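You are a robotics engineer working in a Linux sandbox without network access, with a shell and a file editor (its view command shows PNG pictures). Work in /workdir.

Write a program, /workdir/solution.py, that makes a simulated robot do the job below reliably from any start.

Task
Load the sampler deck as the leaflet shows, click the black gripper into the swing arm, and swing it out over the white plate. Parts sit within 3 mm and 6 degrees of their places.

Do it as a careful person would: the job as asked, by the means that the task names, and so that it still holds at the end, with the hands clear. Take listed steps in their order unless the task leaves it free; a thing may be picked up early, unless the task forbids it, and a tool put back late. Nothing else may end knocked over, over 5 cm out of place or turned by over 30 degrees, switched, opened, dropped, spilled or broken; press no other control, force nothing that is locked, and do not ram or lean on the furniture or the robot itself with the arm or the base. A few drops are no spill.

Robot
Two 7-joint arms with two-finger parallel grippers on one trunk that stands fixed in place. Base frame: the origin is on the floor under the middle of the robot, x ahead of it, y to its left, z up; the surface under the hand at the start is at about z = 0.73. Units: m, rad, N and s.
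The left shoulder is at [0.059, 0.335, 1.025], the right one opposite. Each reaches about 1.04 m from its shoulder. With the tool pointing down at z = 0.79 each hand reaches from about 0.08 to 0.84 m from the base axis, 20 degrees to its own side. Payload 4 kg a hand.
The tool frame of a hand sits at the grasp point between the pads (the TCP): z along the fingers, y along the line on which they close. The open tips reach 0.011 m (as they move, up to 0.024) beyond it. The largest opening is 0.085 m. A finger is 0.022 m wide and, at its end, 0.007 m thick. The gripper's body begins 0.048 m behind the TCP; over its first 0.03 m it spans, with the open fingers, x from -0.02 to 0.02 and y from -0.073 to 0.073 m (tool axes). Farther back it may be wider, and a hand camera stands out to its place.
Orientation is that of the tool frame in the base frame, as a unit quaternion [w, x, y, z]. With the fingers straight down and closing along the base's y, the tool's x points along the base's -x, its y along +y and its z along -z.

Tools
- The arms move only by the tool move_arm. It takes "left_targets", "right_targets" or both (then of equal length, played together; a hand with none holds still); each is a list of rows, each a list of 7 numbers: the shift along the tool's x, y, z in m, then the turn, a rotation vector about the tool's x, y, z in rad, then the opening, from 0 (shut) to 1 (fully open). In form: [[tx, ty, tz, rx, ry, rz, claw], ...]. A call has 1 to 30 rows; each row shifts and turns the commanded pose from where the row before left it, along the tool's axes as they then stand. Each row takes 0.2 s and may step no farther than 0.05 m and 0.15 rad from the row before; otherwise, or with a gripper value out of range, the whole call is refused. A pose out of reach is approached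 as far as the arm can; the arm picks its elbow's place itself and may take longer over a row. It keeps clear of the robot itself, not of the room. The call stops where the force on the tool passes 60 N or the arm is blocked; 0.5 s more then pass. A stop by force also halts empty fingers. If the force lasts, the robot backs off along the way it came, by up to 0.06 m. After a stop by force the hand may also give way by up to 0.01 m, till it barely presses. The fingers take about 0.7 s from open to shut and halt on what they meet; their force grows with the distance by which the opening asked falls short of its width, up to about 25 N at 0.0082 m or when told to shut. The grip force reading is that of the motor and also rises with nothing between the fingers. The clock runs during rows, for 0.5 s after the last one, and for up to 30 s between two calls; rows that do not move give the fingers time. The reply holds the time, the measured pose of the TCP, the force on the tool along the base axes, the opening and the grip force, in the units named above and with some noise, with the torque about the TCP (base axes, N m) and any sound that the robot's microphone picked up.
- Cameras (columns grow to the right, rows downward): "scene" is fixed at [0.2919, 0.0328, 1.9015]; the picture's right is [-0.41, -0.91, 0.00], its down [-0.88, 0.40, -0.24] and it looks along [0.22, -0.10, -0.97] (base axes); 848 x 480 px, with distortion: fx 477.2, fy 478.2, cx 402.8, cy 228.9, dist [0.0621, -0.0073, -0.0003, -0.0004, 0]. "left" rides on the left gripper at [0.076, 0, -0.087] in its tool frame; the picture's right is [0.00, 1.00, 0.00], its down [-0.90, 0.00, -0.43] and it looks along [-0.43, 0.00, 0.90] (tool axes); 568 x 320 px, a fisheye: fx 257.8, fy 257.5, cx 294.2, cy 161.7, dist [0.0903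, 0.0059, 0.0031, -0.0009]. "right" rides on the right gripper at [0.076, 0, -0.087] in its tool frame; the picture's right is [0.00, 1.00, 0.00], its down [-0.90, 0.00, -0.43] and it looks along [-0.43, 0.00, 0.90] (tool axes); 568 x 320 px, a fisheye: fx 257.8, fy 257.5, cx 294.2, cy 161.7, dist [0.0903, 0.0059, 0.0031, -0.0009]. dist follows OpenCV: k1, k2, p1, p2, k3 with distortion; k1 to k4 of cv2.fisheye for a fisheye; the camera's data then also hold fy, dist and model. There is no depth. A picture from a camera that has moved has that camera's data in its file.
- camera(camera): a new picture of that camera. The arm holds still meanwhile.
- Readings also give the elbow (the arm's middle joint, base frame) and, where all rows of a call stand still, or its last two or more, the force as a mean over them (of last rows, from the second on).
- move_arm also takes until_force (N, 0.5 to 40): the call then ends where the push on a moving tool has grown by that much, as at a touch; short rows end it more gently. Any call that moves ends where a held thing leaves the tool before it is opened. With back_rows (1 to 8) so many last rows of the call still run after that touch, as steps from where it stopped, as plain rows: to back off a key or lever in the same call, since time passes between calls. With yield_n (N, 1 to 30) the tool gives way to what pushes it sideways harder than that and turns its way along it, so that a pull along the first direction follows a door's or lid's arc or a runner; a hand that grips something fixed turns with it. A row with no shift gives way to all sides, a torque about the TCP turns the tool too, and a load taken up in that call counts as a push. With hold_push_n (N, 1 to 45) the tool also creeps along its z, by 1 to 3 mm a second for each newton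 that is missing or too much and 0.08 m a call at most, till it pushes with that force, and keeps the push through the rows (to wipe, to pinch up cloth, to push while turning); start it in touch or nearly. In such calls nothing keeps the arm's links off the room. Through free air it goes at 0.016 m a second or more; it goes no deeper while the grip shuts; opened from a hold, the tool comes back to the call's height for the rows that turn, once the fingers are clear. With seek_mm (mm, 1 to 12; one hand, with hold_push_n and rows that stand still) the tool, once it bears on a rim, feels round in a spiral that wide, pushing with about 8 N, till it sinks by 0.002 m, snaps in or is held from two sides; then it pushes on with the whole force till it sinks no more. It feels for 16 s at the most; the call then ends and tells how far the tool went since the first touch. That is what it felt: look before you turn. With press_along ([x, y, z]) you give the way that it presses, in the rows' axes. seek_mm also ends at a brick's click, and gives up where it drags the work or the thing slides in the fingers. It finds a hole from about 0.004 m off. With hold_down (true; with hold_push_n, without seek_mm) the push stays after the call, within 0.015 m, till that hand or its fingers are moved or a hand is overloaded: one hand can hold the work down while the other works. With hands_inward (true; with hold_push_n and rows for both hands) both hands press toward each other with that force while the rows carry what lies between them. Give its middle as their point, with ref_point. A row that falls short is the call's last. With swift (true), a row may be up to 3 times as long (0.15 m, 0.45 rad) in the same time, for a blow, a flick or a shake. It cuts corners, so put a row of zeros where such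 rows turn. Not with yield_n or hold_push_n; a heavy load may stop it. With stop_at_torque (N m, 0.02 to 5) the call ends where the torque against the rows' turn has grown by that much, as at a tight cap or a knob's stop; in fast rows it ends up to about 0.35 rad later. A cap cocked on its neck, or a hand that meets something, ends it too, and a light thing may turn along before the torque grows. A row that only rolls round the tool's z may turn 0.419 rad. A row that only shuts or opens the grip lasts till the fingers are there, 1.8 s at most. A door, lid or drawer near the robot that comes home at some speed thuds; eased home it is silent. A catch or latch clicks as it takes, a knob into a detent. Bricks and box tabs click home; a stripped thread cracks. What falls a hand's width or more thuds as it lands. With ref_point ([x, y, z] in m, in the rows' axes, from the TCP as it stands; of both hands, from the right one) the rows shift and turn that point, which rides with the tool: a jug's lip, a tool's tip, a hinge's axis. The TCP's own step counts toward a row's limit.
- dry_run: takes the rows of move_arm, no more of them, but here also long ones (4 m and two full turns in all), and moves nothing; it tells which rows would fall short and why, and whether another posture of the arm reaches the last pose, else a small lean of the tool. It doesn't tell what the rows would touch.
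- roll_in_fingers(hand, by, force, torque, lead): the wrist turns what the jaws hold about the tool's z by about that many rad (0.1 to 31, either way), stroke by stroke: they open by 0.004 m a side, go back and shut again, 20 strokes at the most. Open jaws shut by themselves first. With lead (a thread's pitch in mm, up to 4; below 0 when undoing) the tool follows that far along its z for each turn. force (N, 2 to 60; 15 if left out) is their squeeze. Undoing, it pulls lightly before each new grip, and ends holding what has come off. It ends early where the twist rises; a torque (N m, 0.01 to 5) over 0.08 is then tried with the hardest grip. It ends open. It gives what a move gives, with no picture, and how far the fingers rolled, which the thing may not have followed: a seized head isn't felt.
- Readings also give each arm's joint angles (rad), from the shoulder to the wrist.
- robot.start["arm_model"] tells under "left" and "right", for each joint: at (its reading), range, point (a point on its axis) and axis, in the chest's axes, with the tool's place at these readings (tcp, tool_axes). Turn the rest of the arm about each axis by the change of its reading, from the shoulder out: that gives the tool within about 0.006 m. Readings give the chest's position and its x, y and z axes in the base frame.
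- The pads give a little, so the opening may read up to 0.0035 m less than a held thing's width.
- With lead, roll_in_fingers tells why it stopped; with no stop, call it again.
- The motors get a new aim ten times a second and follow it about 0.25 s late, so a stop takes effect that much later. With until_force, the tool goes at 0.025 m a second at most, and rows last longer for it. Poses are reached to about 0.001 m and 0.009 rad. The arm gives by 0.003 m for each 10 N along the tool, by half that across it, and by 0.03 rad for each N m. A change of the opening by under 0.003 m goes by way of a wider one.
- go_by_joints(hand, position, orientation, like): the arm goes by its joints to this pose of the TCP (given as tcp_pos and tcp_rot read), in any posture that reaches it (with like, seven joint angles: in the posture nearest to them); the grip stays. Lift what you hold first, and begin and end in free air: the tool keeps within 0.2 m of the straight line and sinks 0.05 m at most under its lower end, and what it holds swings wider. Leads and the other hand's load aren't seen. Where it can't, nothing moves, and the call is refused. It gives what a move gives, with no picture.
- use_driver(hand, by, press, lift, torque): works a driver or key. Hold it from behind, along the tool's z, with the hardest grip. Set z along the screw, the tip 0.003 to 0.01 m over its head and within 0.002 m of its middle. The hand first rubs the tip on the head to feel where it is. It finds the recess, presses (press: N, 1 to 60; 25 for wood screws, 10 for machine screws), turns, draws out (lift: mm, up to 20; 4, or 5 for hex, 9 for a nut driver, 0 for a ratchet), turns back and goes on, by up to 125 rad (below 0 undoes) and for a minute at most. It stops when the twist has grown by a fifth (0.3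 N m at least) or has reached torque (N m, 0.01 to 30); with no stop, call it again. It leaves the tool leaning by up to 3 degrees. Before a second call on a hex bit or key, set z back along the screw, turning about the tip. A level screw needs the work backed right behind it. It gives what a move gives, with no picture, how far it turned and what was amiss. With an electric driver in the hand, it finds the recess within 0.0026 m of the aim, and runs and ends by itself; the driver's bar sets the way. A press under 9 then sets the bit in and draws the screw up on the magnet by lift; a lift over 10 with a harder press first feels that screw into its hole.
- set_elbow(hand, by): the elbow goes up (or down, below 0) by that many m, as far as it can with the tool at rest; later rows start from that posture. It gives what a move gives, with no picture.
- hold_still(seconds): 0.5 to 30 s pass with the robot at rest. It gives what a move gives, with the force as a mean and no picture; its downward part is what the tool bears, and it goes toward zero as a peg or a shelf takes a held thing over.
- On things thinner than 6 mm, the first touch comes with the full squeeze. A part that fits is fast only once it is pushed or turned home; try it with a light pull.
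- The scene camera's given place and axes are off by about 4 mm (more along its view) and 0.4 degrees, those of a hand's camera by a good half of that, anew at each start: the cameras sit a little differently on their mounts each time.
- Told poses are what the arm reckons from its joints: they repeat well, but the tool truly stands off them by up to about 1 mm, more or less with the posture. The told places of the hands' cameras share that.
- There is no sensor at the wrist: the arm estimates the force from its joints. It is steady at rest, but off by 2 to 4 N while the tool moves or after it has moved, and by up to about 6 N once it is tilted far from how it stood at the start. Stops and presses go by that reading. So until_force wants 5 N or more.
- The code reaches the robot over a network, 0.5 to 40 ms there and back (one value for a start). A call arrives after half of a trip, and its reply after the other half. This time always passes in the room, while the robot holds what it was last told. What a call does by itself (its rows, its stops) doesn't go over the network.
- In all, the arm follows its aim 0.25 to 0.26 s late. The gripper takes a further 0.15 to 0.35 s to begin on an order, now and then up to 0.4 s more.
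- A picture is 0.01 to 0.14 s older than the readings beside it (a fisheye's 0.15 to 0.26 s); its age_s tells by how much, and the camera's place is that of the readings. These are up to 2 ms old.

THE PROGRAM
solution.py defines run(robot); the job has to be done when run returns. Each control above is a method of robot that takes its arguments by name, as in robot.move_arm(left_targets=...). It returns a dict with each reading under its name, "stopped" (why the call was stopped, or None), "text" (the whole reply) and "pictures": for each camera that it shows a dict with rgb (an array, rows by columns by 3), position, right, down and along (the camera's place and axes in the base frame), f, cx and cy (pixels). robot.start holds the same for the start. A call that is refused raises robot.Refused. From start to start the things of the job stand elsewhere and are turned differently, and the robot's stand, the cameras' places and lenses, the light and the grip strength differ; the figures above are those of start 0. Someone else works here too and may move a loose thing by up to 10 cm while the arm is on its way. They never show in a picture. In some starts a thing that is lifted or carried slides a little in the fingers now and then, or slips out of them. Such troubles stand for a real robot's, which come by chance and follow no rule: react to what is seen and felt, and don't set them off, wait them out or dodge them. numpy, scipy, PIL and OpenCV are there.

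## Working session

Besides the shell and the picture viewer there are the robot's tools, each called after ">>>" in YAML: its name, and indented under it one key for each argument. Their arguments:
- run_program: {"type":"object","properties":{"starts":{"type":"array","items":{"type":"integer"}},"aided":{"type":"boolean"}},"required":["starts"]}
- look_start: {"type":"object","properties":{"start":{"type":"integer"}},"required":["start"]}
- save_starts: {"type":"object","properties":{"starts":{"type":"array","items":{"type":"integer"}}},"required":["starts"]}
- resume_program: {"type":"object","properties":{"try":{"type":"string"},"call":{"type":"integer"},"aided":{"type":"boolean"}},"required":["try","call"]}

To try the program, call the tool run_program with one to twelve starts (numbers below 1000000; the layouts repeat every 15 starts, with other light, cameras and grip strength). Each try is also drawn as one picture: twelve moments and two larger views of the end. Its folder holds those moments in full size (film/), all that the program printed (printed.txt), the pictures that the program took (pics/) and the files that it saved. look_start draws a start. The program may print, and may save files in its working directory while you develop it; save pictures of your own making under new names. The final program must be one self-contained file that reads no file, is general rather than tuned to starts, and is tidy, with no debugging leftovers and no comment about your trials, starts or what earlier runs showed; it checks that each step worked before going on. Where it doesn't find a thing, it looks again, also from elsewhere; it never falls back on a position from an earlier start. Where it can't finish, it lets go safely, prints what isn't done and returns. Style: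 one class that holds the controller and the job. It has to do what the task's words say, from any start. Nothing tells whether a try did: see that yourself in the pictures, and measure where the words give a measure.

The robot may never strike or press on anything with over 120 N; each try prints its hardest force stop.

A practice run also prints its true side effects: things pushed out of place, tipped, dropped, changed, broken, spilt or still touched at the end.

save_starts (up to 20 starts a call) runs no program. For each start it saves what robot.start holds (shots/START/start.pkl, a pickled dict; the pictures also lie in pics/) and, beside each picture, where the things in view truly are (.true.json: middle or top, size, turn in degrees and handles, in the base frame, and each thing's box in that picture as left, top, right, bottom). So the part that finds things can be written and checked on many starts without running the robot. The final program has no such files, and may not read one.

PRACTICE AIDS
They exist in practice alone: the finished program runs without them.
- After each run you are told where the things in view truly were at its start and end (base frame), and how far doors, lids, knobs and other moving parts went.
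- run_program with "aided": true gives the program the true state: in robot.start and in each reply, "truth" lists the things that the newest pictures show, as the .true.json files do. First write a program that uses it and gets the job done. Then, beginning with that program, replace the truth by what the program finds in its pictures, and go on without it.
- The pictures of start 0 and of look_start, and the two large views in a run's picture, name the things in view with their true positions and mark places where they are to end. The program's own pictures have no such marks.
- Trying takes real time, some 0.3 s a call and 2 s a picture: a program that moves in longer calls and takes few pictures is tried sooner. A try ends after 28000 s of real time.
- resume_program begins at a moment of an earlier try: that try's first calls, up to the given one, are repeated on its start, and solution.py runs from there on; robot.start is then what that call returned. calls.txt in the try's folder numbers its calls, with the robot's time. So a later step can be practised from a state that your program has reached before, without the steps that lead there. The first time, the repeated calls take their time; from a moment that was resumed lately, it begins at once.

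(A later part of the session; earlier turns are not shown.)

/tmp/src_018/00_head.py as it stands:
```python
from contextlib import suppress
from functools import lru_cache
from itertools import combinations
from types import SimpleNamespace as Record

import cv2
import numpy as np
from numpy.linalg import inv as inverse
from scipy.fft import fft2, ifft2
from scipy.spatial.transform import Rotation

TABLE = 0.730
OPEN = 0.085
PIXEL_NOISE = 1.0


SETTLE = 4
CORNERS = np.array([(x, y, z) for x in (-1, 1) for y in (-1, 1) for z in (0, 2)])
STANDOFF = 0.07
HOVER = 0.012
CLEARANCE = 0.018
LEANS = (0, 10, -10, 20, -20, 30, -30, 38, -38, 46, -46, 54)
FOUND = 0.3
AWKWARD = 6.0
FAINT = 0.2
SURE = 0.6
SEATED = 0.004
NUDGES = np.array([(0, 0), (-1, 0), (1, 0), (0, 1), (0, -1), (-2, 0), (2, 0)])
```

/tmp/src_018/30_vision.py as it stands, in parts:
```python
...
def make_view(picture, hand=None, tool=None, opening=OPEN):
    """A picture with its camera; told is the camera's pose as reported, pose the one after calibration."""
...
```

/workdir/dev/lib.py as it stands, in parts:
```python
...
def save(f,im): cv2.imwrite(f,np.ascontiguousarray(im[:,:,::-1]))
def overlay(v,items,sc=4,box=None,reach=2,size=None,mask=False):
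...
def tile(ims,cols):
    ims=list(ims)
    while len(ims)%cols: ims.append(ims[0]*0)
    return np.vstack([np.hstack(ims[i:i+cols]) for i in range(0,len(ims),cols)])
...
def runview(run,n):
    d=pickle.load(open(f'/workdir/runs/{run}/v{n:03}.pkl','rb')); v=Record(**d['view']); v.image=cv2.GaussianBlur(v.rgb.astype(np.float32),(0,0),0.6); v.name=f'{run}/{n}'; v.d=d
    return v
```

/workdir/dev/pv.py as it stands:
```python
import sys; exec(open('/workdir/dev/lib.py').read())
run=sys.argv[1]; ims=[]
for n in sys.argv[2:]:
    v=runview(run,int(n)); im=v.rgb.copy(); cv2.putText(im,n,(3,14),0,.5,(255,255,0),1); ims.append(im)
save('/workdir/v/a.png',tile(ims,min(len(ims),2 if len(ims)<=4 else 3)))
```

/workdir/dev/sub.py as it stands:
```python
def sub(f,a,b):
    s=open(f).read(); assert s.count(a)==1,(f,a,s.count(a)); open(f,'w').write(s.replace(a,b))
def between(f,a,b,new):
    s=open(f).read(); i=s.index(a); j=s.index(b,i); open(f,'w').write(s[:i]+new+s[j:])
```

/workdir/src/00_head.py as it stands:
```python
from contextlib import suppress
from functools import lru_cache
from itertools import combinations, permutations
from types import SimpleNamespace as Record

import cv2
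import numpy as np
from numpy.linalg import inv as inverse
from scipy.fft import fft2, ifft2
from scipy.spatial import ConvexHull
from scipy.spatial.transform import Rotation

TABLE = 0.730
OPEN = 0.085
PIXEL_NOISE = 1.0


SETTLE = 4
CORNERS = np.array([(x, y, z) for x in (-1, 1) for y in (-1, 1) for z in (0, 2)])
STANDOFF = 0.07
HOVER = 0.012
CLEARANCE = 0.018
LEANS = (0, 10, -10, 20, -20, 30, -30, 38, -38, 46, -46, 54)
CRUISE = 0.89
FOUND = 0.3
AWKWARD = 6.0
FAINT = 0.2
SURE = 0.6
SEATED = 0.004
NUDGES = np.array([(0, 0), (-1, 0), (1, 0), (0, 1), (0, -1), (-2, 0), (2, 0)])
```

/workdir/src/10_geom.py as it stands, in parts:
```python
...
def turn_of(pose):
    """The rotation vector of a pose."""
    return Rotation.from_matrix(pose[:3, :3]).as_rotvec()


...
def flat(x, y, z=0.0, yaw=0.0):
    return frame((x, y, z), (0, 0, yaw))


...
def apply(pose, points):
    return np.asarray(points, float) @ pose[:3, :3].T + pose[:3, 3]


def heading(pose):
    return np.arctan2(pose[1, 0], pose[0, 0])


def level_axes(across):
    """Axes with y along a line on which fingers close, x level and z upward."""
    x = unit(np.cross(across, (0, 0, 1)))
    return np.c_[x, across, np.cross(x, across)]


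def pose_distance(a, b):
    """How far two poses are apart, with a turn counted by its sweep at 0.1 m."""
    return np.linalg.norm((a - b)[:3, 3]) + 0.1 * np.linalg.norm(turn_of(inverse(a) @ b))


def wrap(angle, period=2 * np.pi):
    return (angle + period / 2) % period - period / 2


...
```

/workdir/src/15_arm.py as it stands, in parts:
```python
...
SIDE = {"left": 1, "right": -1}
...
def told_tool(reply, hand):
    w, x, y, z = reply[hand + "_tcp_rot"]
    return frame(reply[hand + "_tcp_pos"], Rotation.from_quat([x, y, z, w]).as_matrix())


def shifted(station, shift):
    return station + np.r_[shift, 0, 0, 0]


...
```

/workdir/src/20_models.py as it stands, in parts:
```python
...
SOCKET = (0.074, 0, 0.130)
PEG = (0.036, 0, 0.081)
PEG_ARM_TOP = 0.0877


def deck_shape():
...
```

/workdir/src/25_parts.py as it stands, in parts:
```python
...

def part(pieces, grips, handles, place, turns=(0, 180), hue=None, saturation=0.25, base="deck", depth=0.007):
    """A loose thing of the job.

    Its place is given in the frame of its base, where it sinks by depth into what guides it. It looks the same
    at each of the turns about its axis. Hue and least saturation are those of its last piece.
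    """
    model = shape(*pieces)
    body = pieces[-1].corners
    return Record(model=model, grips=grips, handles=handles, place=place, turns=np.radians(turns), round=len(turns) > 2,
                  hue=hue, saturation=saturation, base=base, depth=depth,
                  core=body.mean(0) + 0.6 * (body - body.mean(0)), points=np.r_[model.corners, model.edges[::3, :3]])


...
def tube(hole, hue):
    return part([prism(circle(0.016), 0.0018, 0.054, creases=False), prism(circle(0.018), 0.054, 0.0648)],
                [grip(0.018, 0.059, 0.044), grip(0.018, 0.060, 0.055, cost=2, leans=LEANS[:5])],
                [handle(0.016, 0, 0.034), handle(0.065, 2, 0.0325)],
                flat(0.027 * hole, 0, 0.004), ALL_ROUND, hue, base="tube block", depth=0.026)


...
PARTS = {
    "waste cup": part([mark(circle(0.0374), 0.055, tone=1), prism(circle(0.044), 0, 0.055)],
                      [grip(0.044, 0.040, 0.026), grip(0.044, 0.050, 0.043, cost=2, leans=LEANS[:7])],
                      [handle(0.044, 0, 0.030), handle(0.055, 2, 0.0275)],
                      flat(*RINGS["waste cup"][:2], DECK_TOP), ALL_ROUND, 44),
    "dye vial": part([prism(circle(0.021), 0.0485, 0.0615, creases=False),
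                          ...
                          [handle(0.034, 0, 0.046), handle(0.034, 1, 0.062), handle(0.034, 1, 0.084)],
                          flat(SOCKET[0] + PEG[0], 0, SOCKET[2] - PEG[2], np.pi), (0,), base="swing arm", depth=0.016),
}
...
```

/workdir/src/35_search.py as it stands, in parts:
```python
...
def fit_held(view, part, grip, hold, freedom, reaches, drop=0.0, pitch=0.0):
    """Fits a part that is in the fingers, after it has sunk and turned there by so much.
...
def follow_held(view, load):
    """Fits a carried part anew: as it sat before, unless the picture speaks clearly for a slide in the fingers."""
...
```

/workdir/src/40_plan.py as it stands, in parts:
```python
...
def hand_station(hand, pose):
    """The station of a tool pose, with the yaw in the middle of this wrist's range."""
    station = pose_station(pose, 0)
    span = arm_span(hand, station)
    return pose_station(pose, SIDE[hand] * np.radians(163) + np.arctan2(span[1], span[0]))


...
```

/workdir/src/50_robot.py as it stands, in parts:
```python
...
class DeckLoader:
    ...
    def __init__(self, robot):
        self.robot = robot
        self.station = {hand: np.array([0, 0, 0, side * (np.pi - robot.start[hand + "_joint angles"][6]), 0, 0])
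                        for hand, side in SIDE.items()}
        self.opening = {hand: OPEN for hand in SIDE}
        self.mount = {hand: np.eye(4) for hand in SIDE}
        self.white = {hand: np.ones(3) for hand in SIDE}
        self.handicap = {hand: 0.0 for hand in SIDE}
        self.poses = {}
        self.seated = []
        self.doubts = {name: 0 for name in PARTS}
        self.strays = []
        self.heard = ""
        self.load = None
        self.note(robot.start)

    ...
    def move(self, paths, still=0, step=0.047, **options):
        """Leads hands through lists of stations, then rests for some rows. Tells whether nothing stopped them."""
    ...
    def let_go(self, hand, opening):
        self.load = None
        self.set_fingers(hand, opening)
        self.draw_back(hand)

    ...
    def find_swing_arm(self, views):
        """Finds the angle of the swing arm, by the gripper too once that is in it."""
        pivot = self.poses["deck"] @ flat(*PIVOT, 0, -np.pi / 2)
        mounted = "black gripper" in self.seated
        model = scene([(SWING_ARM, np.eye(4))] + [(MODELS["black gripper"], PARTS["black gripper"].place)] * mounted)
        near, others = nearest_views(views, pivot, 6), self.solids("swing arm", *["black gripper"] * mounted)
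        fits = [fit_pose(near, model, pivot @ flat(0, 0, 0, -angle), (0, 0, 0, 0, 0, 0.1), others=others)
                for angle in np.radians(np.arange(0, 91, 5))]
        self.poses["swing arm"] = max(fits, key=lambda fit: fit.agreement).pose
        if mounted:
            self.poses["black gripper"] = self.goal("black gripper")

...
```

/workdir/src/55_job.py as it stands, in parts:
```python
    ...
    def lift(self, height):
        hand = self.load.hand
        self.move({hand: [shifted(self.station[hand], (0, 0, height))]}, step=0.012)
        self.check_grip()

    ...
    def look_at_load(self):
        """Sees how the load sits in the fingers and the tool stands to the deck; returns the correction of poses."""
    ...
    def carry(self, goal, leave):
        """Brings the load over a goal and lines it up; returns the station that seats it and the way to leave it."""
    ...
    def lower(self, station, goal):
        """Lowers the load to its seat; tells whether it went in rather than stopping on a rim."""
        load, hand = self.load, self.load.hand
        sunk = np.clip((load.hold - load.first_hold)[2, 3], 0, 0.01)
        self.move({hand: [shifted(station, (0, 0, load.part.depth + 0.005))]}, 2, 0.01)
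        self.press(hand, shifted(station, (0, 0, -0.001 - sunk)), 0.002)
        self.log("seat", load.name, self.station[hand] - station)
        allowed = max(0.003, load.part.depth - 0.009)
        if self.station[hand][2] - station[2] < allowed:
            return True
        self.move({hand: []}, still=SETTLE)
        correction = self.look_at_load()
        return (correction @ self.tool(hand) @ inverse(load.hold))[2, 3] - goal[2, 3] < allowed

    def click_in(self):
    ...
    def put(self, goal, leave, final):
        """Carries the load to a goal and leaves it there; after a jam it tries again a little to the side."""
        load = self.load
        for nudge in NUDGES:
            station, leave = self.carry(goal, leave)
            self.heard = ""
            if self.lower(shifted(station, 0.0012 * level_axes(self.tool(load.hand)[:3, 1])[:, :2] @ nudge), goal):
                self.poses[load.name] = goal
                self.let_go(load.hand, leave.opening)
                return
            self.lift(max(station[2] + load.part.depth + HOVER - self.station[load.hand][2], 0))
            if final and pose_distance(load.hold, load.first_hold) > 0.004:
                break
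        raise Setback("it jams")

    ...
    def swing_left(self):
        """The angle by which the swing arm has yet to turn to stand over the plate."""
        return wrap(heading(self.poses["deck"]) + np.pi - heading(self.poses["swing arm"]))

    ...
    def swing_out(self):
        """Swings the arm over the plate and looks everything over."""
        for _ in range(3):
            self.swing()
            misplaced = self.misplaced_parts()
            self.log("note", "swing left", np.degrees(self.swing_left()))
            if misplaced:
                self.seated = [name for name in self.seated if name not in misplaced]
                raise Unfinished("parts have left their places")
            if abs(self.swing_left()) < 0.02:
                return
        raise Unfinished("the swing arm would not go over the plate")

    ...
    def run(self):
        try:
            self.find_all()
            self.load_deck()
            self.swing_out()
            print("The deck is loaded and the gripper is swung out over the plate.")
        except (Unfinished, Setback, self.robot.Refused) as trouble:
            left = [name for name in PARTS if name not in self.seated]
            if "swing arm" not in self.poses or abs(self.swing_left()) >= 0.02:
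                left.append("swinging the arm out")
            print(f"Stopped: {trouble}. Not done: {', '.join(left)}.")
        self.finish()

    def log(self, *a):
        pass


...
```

```bash
cd /workdir && cat > dev/t24.py <<'E'
import sys; exec(open('/workdir/dev/lib.py').read())
v0=runview('021_start47',70); name,g,hold=v0.d['extra']; g=Record(**g); part=PARTS[name]
mount=inverse(v0.told)@v0.pose; rel=inverse(v0.told)@v0.tool
load=Record(name=name,part=part,grip=g,hold=hold,merit=0.59,may_turn=True)
f=fit_held(v0,part,g,hold,(0.0015,0.001,0.0006,0.004,0.007,0.006),(4,2.5,1.5)); load.hold=f.hold; print(f.merit)
goal=v0.d['poses']['swing arm']@part.place
ims=[]
for fn in sorted(glob.glob('/workdir/runs/02[23]_start47/pics/*.png')):
    p=json.load(open(fn[:-3]+'json')); p['rgb']=cv2.imread(fn)[:,:,::-1]
    tool=make_view(p).told@rel; v=make_view(p,'right',tool,0.034); v.pose=v.told@mount; v.white=v0.white; v.name=fn[-13:]
    t=time.time(); f=follow_held(v,load)
    d=inverse(goal)@f.pose
    print(fn[-30:],'m %.2f'%f.merit,np.round(d[:3,3]*1000,1),np.round(np.degrees(turn_of(d)),1),'peg',np.round((apply(d,PEG)-PEG)*1000,1),'%.1fs'%(time.time()-t))
    ims.append(overlay(v,[(part.model,f.pose)],size=370))
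save('/workdir/v/a.png',tile(ims[-4:],4))
E
python dev/t24.py
```

```text
0.6906200510931795
022_start47/pics/255_right.png m 0.71 [0.7 1.8 5. ] [ 0.2 -0.7 -0. ] peg [-0.3  1.5  5.5] 0.2s
022_start47/pics/259_right.png m 0.71 [0.6 1.8 4.8] [ 0.  -0.6  0.1] peg [-0.2  1.9  5.2] 0.2s
022_start47/pics/263_right.png m 0.73 [ 3.8 -0.1  5.5] [-0.1 -3.2  0.3] peg [-0.9  0.3  7.5] 0.5s
023_start47/pics/255_right.png m 0.72 [0.6 2.1 5.2] [ 0.2 -0.7  0. ] peg [-0.4  1.8  5.7] 0.1s
023_start47/pics/259_right.png m 0.72 [0.6 2.2 5.9] [-0.1 -0.7  0. ] peg [-0.4  2.5  6.3] 0.1s
023_start47/pics/263_right.png m 0.73 [0.2 2.2 5.4] [ 0.4 -0.4  0.1] peg [-0.3  1.7  5.6] 0.1s
023_start47/pics/267_right.png m 0.71 [0.7 1.6 6. ] [-0.  -0.7  0.1] peg [-0.2  1.7  6.4] 0.1s
023_start47/pics/272_right.png m 0.69 [0.7 1.9 5.7] [-0.1 -0.7  0.1] peg [-0.2  2.1  6.1] 0.1s
023_start47/pics/276_right.png m 0.71 [0.5 1.8 4.8] [ 0.  -0.7 -0.3] peg [-0.5  1.6  5.2] 0.1s
023_start47/pics/280_right.png m 0.68 [14.5  1.4  9.6] [  0.1 -10.3  -0.3] peg [-0.6  1.1 14.7] 0.4s
```

View /workdir/v/a.png

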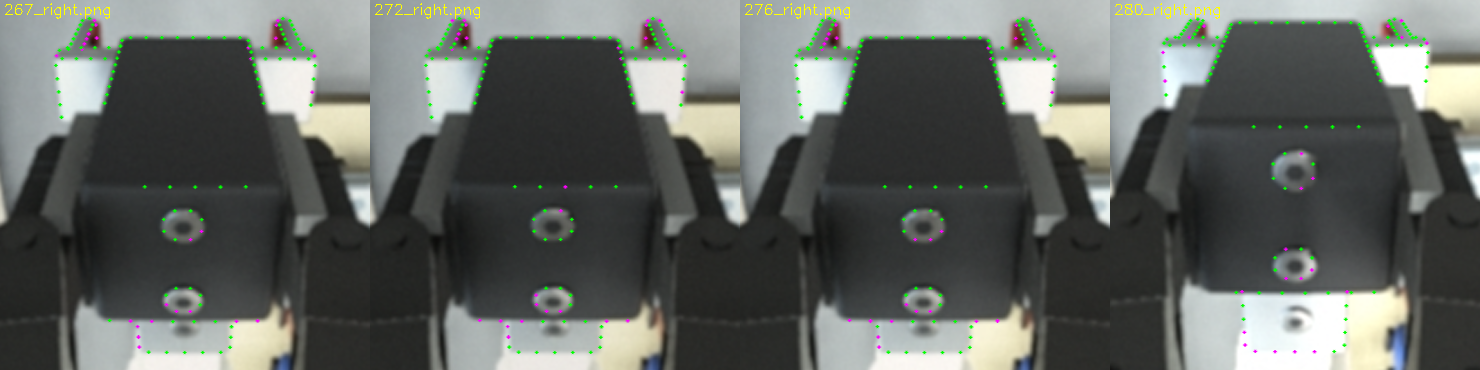

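```bash
cd /workdir && python dev/pv.py 021_start47 87 88 89 73 74 75
```

```text
(no output)
```

View /workdir/v/a.png

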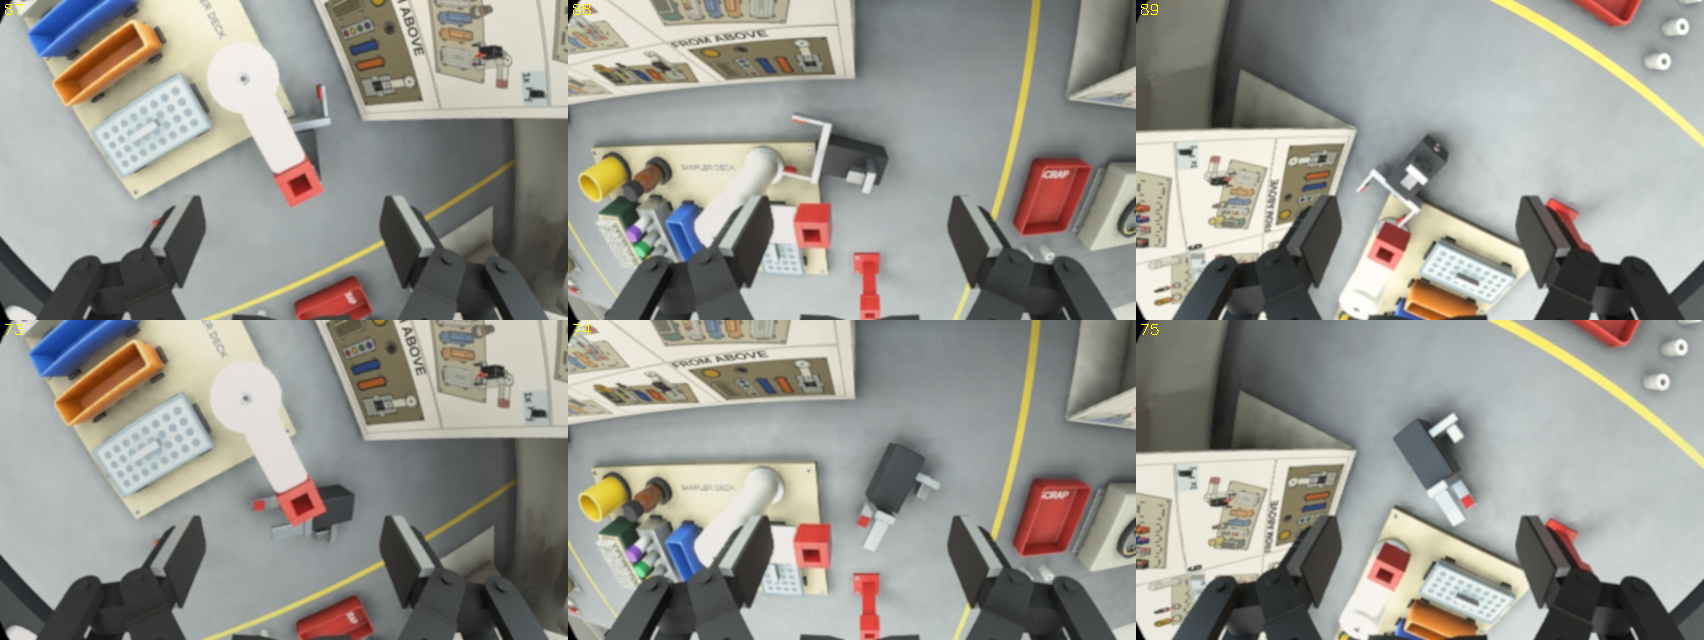

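```bash
cd /workdir && cat dev/sub.py && python - <<'E'
exec(open('/workdir/dev/sub.py').read())
sub('src/25_parts.py','''def part(pieces, grips, handles, place, turns=(0, 180), hue=None, saturation=0.25, base="deck", depth=0.007):
    """A loose thing of the job.

    Its place is given in the frame of its base, where it sinks by depth into what guides it. It looks the same
    at each of the turns about its axis. Hue and least saturation are those of its last piece.
    """''','''def part(pieces, grips, handles, place, turns=(0, 180), hue=None, saturation=0.25, base="deck", depth=0.007,
         slack=0.003):
    """A loose thing of the job.

    Its place is given in the frame of its base, where it sinks by depth into what guides it; it may be let go
    within slack above that. It looks the same at each of the turns about its axis. Hue and least saturation are
    those of its last piece.
    """''')
sub('src/25_parts.py','base=base, depth=depth,\n','base=base, depth=depth, slack=slack,\n')
sub('src/25_parts.py','base="tube block", depth=0.026)','base="tube block", depth=0.026, slack=0.017)')
sub('src/25_parts.py','''flat(SOCKET[0] + PEG[0], 0, SOCKET[2] - PEG[2], np.pi), (0,), base="swing arm", depth=0.016),''',
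 '''flat(SOCKET[0] + PEG[0], YIELDING_SIDE, SOCKET[2] - PEG[2], np.pi), (0,), base="swing arm",
                          depth=0.016, slack=0.005),''')
sub('src/20_models.py','PEG_ARM_TOP = 0.0877\n','PEG_ARM_TOP = 0.0877\nYIELDING_SIDE = -0.0005  # the peg is aimed a little to the side to which the swing arm can give way\n')
sub('src/55_job.py','''        allowed = max(0.003, load.part.depth - 0.009)
        if self.station[hand][2] - station[2] < allowed:
            return True
        self.move({hand: []}, still=SETTLE)
        correction = self.look_at_load()
        return (correction @ self.tool(hand) @ inverse(load.hold))[2, 3] - goal[2, 3] < allowed
''','''        if self.station[hand][2] - station[2] < load.part.slack and load.part.base != "swing arm":
            return True
        self.move({hand: []}, still=SETTLE)
        pose = self.look_at_load() @ self.tool(hand) @ inverse(load.hold)
        points = load.part.points if load.part.base == "swing arm" else np.zeros((1, 3))
        self.log("note", "above seat", (apply(pose, points) - apply(goal, points))[:, 2].max())
        return (apply(pose, points) - apply(goal, points))[:, 2].max() < load.part.slack
''')
sub('src/55_job.py','''        for nudge in NUDGES:
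            station, leave = self.carry(goal, leave)
            self.heard = ""
            if self.lower(shifted(station, 0.0012 * level_axes(self.tool(load.hand)[:3, 1])[:, :2] @ nudge), goal):
                self.poses[load.name] = goal
                self.let_go(load.hand, leave.opening)
                return
            self.lift(max(station[2] + load.part.depth + HOVER - self.station[load.hand][2], 0))
            if final and pose_distance(load.hold, load.first_hold) > 0.004:
                break
''','''        for go in range(len(NUDGES)):
            station, leave = self.carry(goal, leave)
            nudge = 0.0012 * level_axes(self.tool(load.hand)[:3, 1])[:, :2] @ NUDGES[self.jams % len(NUDGES)]
            self.heard = ""
            if self.lower(shifted(station, nudge), goal):
                self.poses[load.name] = goal
                self.let_go(load.hand, leave.opening)
                return
            self.jams += final
            self.lift(max(station[2] + load.part.depth + HOVER - self.station[load.hand][2], 0))
            if final and go > 0 and pose_distance(load.hold, load.first_hold) > 0.004:
                break
''')
sub('src/55_job.py','''        self.handicap = {hand: 0.0 for hand in SIDE}
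        if not any''','''        self.handicap, self.jams = {hand: 0.0 for hand in SIDE}, 0
        if not any''')
sub('src/50_robot.py','''        self.poses = {}
''','''        self.jams = 0
        self.poses = {}
''')
sub('src/50_robot.py','''        self.poses["swing arm"] = max(fits, key=lambda fit: fit.agreement).pose
''','''        arm = max(fits, key=lambda fit: fit.agreement).pose
        at_its_stop = abs(wrap(heading(arm) - heading(pivot))) < 0.035
        self.poses["swing arm"] = pivot if at_its_stop else arm
''')
E
```

```text
def sub(f,a,b):
    s=open(f).read(); assert s.count(a)==1,(f,a,s.count(a)); open(f,'w').write(s.replace(a,b))
def between(f,a,b,new):
    s=open(f).read(); i=s.index(a); j=s.index(b,i); open(f,'w').write(s[:i]+new+s[j:])
```

```bash
cd /workdir && python - <<'E'
exec(open('/workdir/dev/sub.py').read())
between('src/55_job.py','''        pose = self.look_at_load() @ self.tool(hand)''','''    def click_in''','''        pose = self.look_at_load() @ self.tool(hand) @ inverse(load.hold)
        top, top_when_seated = (apply(each, load.part.points)[:, 2].max() for each in (pose, goal))
        self.log("note", "above seat", top - top_when_seated)
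        return top - top_when_seated < load.part.slack

''')
E
cat > dev/res.py <<'E'

import pickle as _pk
def run(robot):
    d=Dev(robot); s=_pk.load(open(PKL,'rb'))
    d.poses=s['poses']; d.seated=s['seated']
    for h in SIDE:
        d.station[h]=hand_station(h,told_tool(robot.start,h)); d.opening[h]=robot.start[h+'_opening']
    import glob
    for f in sorted(glob.glob(PKL[:-7]+'*.pkl'))[20:]:
        v=_pk.load(open(f,'rb'))['view']; d.mount[v['hand']]=inverse(v['told'])@v['pose']; d.white[v['hand']]=v['white']
    d.find_all=lambda:None
    inst=d.install
    d.install=lambda n: None if n in d.seated else inst(n)
    try: d.run()
    except Exception: print(traceback.format_exc()[-400:]); d.say(traceback.format_exc()[-900:])
E
grep -n -B8 -A1 "===== black" runs/021_start47/log.txt | head -20; cat build.sh; sed -n 195,208p runs/021_start47/calls.txt
```

```text
114-[206 397s] inspect orange tr v67 [0.1, -0.3, 0.4] [-0.0, -0.6, 0.4] agr 0.60 m 0.59 n450 TRUE-est [0, 0, -1] tilt 0
115-[206 397s] inspect tip rack v67 [-0.5, 1.7, 0.3] [1.2, 0.7, 0.3] agr 0.50 m 0.50 n1208 TRUE-est [0, -2, -1] tilt 0
116-[206 397s] inspect purple tu v67 [0.4, 0.5, -1.1] [-0.2, -0.8, 0.0] agr 0.74 m 0.74 n140 TRUE-est [0, -1, 0] tilt 0
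117-[206 397s] inspect green tub v67 [0.7, 0.7, -0.7] [0.2, -0.2, 0.0] agr 0.75 m 0.74 n138 TRUE-est [0, -1, -1] tilt 0
118-[206 397s] inspect yellow tu v67 [0.2, 0.3, 0.2] [0.4, 0.0, 0.0] agr 0.57 m 0.50 n144 TRUE-est [0, 0, -2] tilt 0
119-[206 397s] inspect red tube v67 [0.5, 0.3, -0.5] [0.1, -0.2, 0.0] agr 0.80 m 0.80 n142 TRUE-est [0, -1, -1] tilt 0
120-[206 397s] inspect assay pla v67 [-0.6, -0.2, -0.4] [-0.1, 0.4, -0.2] agr 0.67 m 0.67 n1113 TRUE-est [1, 0, 0] tilt 0
121-[206 397s] inspect plate cov v67 [-0.4, 0.5, -1.4] [-0.2, 0.6, -0.1] agr 0.61 m 0.43 n305 TRUE-est [1, 0, 1] tilt 0
122:[206 397s] ===== black gripper right w 0.034 turn 0 final lean -0 cost 0.8 [50.0, 50.0]
123-[208 402s] take  v68 [0.8, 0.2, 0.0] [0.0, 0.0, 0.3] agr 0.65 m 0.65 n173 TRUE-est [0, 0, 0] tilt 0
--
129-[219 422s]     HEARD thud
130-[219 422s]     move_arm ['heard: thud']
131-[225 441s] grip F[-0.6, 0.0, 0.9] op0.0 g16.6
132-[226 441s] grip F[-1.2, -1.4, 0.6] op0.0 g16.6
133-[227 442s] grip F[-1.3, -0.6, -0.6] op0.0 g16.5
134-[229 444s] inspect black gri v72 [-2.3, 1.0, 0.7] [-0.7, 1.6, -0.7] agr 0.17 m 0.17 n111 TRUE-est [-9, -55, -72] tilt 106
135-[229 444s] note black gripper SETBACK it is not seen on its place
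136-[238 459s] astray black gripper m 0.43 [608.5, -287.5, 774.4] up -0.28 TRUE-est [0, 1, 0] tilt 106
137:[238 459s] ===== black gripper right w 0.034 turn -90 RELAY lean -86 cost 4.1 [50.0, 50.0]
#!/bin/bash
cd /workdir; cat src/*.py "$@" > solution.py; python -m py_compile solution.py && wc -l solution.py
195 377.0 s move_arm
196 378.6 s move_arm
197 380.3 s move_arm
198 383.1 s move_arm
199 385.2 s move_arm
200 385.2 s camera
201 391.0 s move_arm
202 391.0 s camera
203 394.1 s move_arm
204 394.1 s camera
205 397.3 s move_arm
206 397.3 s camera
207 402.3 s move_arm
208 402.3 s camera
```

```bash
cd /workdir && (cat dev/res.py | sed 's/^    d.find_all=lambda:None/    d.find_all=lambda:None; d.put_right=lambda:None; d.poses["swing arm"]=moved(d.poses["swing arm"],(0,0.002,0))/'; echo "PKL='/workdir/runs/021_start47/v067.pkl'") > /tmp/r.py && ./build.sh dev/hooks.py /tmp/r.py
```

```text
1703 solution.py
```

>>> resume_program:
  try: "021_start47"
  call: 206
  aided: true

```text
start 47: the program ran to its end; ended at 475 s after 37 calls; force stops 0; side effects: none; picture: runs/024_start47/film.png
truly, at the start (base frame, m): tip rack middle [0.372, -0.025, 0.757], turned -58.0 degrees; tube block middle [0.45, 0.284, 0.745], turned -14.0 degrees; blue trough middle [0.624, 0.201, 0.751], turned 94.0 degrees; orange trough middle [0.359, 0.107, 0.751], turned 99.0 degrees; assay plate middle [0.569, -0.402, 0.739], turned -155.0 degrees; plate cover middle [0.718, -0.366, 0.741], turned 117.0 degrees; dye vial middle [0.601, -0.27, 0.761], turned -124.0 degrees; waste cup middle [0.878, -0.356, 0.757], turned -150.0 degrees; red cryo tube middle [0.619, 0.264, 0.762], turned -170.0 degrees; yellow cryo tube middle [0.669, 0.288, 0.762], turned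 115.0 degrees; green cryo tube middle [0.797, 0.356, 0.762], turned -89.0 degrees; purple cryo tube middle [0.447, 0.149, 0.762], turned 66.0 degrees; plate gripper middle [0.468, -0.243, 0.782], turned -142.0 degrees; swing arm middle [0.655, -0.2, 0.849], turned to 0.0 degrees (shut 0.0, open 90.0); cryo tube stand middle [0.74, 0.225, 0.742], turned -90.0 degrees
truly, at the end (base frame, m): tip rack middle [0.545, 0.075, 0.769], turned 90.0 degrees; tube block middle [0.545, 0.006, 0.757], turned 90.0 degrees; blue trough middle [0.545, -0.049, 0.763], turned -90.0 degrees; orange trough middle [0.545, -0.102, 0.763], turned 90.0 degrees; assay plate middle [0.545, -0.175, 0.751], turned -90.0 degrees; plate cover middle [0.545, -0.174, 0.763], turned 90.0 degrees; dye vial middle [0.647, -0.021, 0.773], turned -153.0 degrees; waste cup middle [0.647, 0.065, 0.77], turned 165.0 degrees; red cryo tube middle [0.505, 0.006, 0.778], turned -170.0 degrees; yellow cryo tube middle [0.532, 0.007, 0.778], turned 115.0 degrees; green cryo tube middle [0.559, 0.006, 0.778], turned -90.0 degrees; purple cryo tube middle [0.586, 0.006, 0.778], turned 6.0 degrees; plate gripper middle [0.56, -0.175, 0.832], turned 0.0 degrees; green fitting middle [0.398, 0.53, 0.736], turned 0.0 degrees; blue fitting middle [0.361, 0.518, 0.736], turned 0.0 degrees; roller middle [0.495, -0.543, 0.742], turned -90.0 degrees
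truly, parts that move: swing arm turns from 0 (shut) to 90 (open) degrees: 0 at the start, 0 to 90 on the way, 90 at the end
The deck is loaded and the gripper is swung out over the plate.
```

```bash
cd /workdir && grep -v inspect runs/024_start47/log.txt | cut -c1-170
```

```text
[0 397s] ===== black gripper right w 0.034 turn 0 final lean -0 cost 0.8 [50.0, 50.0]
[2 402s] take  v1 [0.9, -0.1, 0.0] [0.0, 0.0, 0.2] agr 0.63 m 0.63 n173 TRUE-est [0, 0, 0] tilt 0
[5 408s] grip F[-0.4, -1.8, 1.2] op0.0339 g21.6
[6 408s] held  v2 [-0.5, 0.2, -0.1] [-0.1, -0.1, -0.1] agr 0.60 m 0.60 n133 TRUE-est [0, 0, 0] tilt 0
[9 416s] held  v3 [-0.3, 0.2, -0.0] [-0.1, -0.1, -0.0] agr 0.65 m 0.65 n133 TRUE-est [0, 0, 0] tilt 0
[9 416s] align [0.8, -1.7, -0.8, -0.7, -2.8, 1.3] reg [-0.5, 0.2, 0.5] [-0.2, 0.0, -0.1]
[12 421s] seat [0.3, -2.0, 3.1, 0.7, -2.8, 1.5] F[0.1, -3.8, 4.2] op0.0339 g21.7
[14 423s] held  v4 [3.4, -0.1, 1.7] [0.1, -12.6, 0.0] agr 0.60 m 0.60 n124 TRUE-est [1, -1, -3] tilt 14
[14 423s] note above seat 0.004256103825188595
[21 435s]     HEARD snap
[21 435s]     move_arm ['heard: snap']
[21 438s] grip F[-2.2, -1.4, 1.2] op0.0 g11.9
[23 440s] note swing 0.8104328963199654 right
[27 452s] grip F[1.5, 1.6, -0.8] op0.0227 g22.1
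[28 452s]     HEARD click
[28 452s]     move_arm ['heard: click']
[28 457s] grip F[2.0, -5.4, 2.0] op0.023 g21.9
[36 471s] note swing left -0.7671074294151746
```

```bash
cd /workdir && python - <<'E'
exec(open('/workdir/dev/sub.py').read())
between('src/55_job.py','''        top, top_when_seated =''','''    def click_in''','''        excess = (apply(pose, load.part.points) - apply(goal, load.part.points))[:, 2].max()
        self.log("note", "above seat", excess)
        return excess < load.part.slack

''')
sub('src/55_job.py','if self.lower(shifted(station, nudge), goal):','if self.lower(shifted(station, nudge), goal @ leave.turn):')
E
./build.sh dev/hooks.py /tmp/r.py
```

```text
1703 solution.py
```

>>> resume_program:
  try: "021_start47"
  call: 206
  aided: true

```text
start 47: the program ran to its end; ended at 483 s after 44 calls; force stops 0; side effects: none; picture: runs/025_start47/film.png
truly, at the start (base frame, m): tip rack middle [0.372, -0.025, 0.757], turned -58.0 degrees; tube block middle [0.45, 0.284, 0.745], turned -14.0 degrees; blue trough middle [0.624, 0.201, 0.751], turned 94.0 degrees; orange trough middle [0.359, 0.107, 0.751], turned 99.0 degrees; assay plate middle [0.569, -0.402, 0.739], turned -155.0 degrees; plate cover middle [0.718, -0.366, 0.741], turned 117.0 degrees; dye vial middle [0.601, -0.27, 0.761], turned -124.0 degrees; waste cup middle [0.878, -0.356, 0.757], turned -150.0 degrees; red cryo tube middle [0.619, 0.264, 0.762], turned -170.0 degrees; yellow cryo tube middle [0.669, 0.288, 0.762], turned 115.0 degrees; green cryo tube middle [0.797, 0.356, 0.762], turned -89.0 degrees; purple cryo tube middle [0.447, 0.149, 0.762], turned 66.0 degrees; plate gripper middle [0.468, -0.243, 0.782], turned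 -142.0 degrees; swing arm middle [0.655, -0.2, 0.849], turned to 0.0 degrees (shut 0.0, open 90.0); cryo tube stand middle [0.74, 0.225, 0.742], turned -90.0 degrees
truly, at the end (base frame, m): tip rack middle [0.545, 0.075, 0.769], turned 90.0 degrees; tube block middle [0.545, 0.006, 0.757], turned 90.0 degrees; blue trough middle [0.545, -0.049, 0.763], turned -90.0 degrees; orange trough middle [0.545, -0.102, 0.763], turned 90.0 degrees; assay plate middle [0.545, -0.175, 0.751], turned -90.0 degrees; plate cover middle [0.545, -0.174, 0.763], turned 90.0 degrees; dye vial middle [0.647, -0.021, 0.773], turned -153.0 degrees; waste cup middle [0.647, 0.065, 0.77], turned 165.0 degrees; red cryo tube middle [0.505, 0.006, 0.778], turned -170.0 degrees; yellow cryo tube middle [0.532, 0.007, 0.778], turned 115.0 degrees; green cryo tube middle [0.559, 0.006, 0.778], turned -90.0 degrees; purple cryo tube middle [0.586, 0.006, 0.778], turned 6.0 degrees; plate gripper middle [0.56, -0.175, 0.832], turned 0.0 degrees; green fitting middle [0.398, 0.53, 0.736], turned 0.0 degrees; blue fitting middle [0.361, 0.518, 0.736], turned 0.0 degrees; roller middle [0.495, -0.543, 0.742], turned -90.0 degrees
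truly, parts that move: swing arm turns from 0 (shut) to 90 (open) degrees: 0 at the start, 0 to 90 on the way, 90 at the end
The deck is loaded and the gripper is swung out over the plate.
```

```bash
cd /workdir && grep -v inspect runs/025_start47/log.txt | cut -c1-170
```

```text
[0 397s] ===== black gripper right w 0.034 turn 0 final lean -0 cost 0.8 [50.0, 50.0]
[2 402s] take  v1 [0.8, 0.1, 0.0] [0.0, 0.0, 0.3] agr 0.66 m 0.66 n173 TRUE-est [0, 0, 0] tilt 0
[5 408s] grip F[-0.3, -1.5, 1.2] op0.0339 g21.9
[6 408s] held  v2 [-0.7, -0.2, 0.4] [0.0, -0.3, 0.0] agr 0.53 m 0.53 n133 TRUE-est [0, 0, 0] tilt 0
[9 416s] held  v3 [-0.4, 0.4, -0.0] [0.0, -0.2, 0.0] agr 0.61 m 0.61 n133 TRUE-est [0, 0, 0] tilt 0
[9 416s] align [0.9, -0.5, -0.6, -2.9, 2.3, -3.0] reg [-0.5, 0.8, 0.3] [-0.2, 0.1, -0.2]
[12 421s] seat [0.2, -1.4, 3.1, -1.3, 7.6, 1.6] F[-0.7, -4.2, 4.7] op0.0339 g22.0
[14 422s] held  v4 [3.1, 0.1, 1.8] [-0.1, -12.4, 0.0] agr 0.61 m 0.61 n124 TRUE-est [2, 0, -3] tilt 13
[14 422s] note above seat 0.012030008155523686
[17 426s] held  v5 [0.3, 0.2, 0.1] [-0.0, 0.1, 0.0] agr 0.48 m 0.48 n125 TRUE-est [1, -1, -2] tilt 1
[17 426s] align [0.4, -1.2, 0.0, 3.2, 1.6, -1.2] reg [-0.4, 0.2, 0.2] [-0.1, 0.0, 0.1]
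[19 430s] seat [0.1, -0.6, 0.3, -3.2, -0.2, 2.6] F[-1.9, -5.3, 3.5] op0.0339 g21.8
[21 432s] held  v6 [0.1, -0.2, -0.9] [0.1, 0.1, 0.0] agr 0.69 m 0.69 n125 TRUE-est [1, 0, -1] tilt 0
[21 432s] note above seat 0.0011673587674331243
[28 444s]     HEARD snap
[28 444s]     move_arm ['heard: snap']
[28 446s] grip F[-4.5, -0.8, 10.0] op0.0 g11.9
[30 448s] note swing 0.8074407042529034 right
[34 461s] grip F[1.3, -2.2, 0.6] op0.0227 g22.2
[35 461s]     HEARD click
[35 461s]     move_arm ['heard: click']
[35 465s] grip F[3.2, -5.1, -1.4] op0.023 g21.8
[43 480s] note swing left -0.6740712618570003
```

```bash
cd /workdir && python - <<'E'
exec(open('/workdir/dev/sub.py').read())
sub('src/55_job.py','if abs(self.swing_left()) < 0.02:','if abs(self.swing_left()) < AT_STOP:')
sub('src/55_job.py','abs(self.swing_left()) >= 0.02:','abs(self.swing_left()) >= AT_STOP:')
sub('src/50_robot.py','''        at_its_stop = abs(wrap(heading(arm) - heading(pivot))) < 0.035
        self.poses["swing arm"] = pivot if at_its_stop else arm
''','''        self.poses["swing arm"] = pivot if abs(wrap(heading(arm) - heading(pivot))) < AT_STOP else arm
''')
sub('src/00_head.py','SEATED = 0.004\n','SEATED = 0.004\nAT_STOP = 0.03\n')
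E
./build.sh dev/hooks.py
```

```text
1687 solution.py
```

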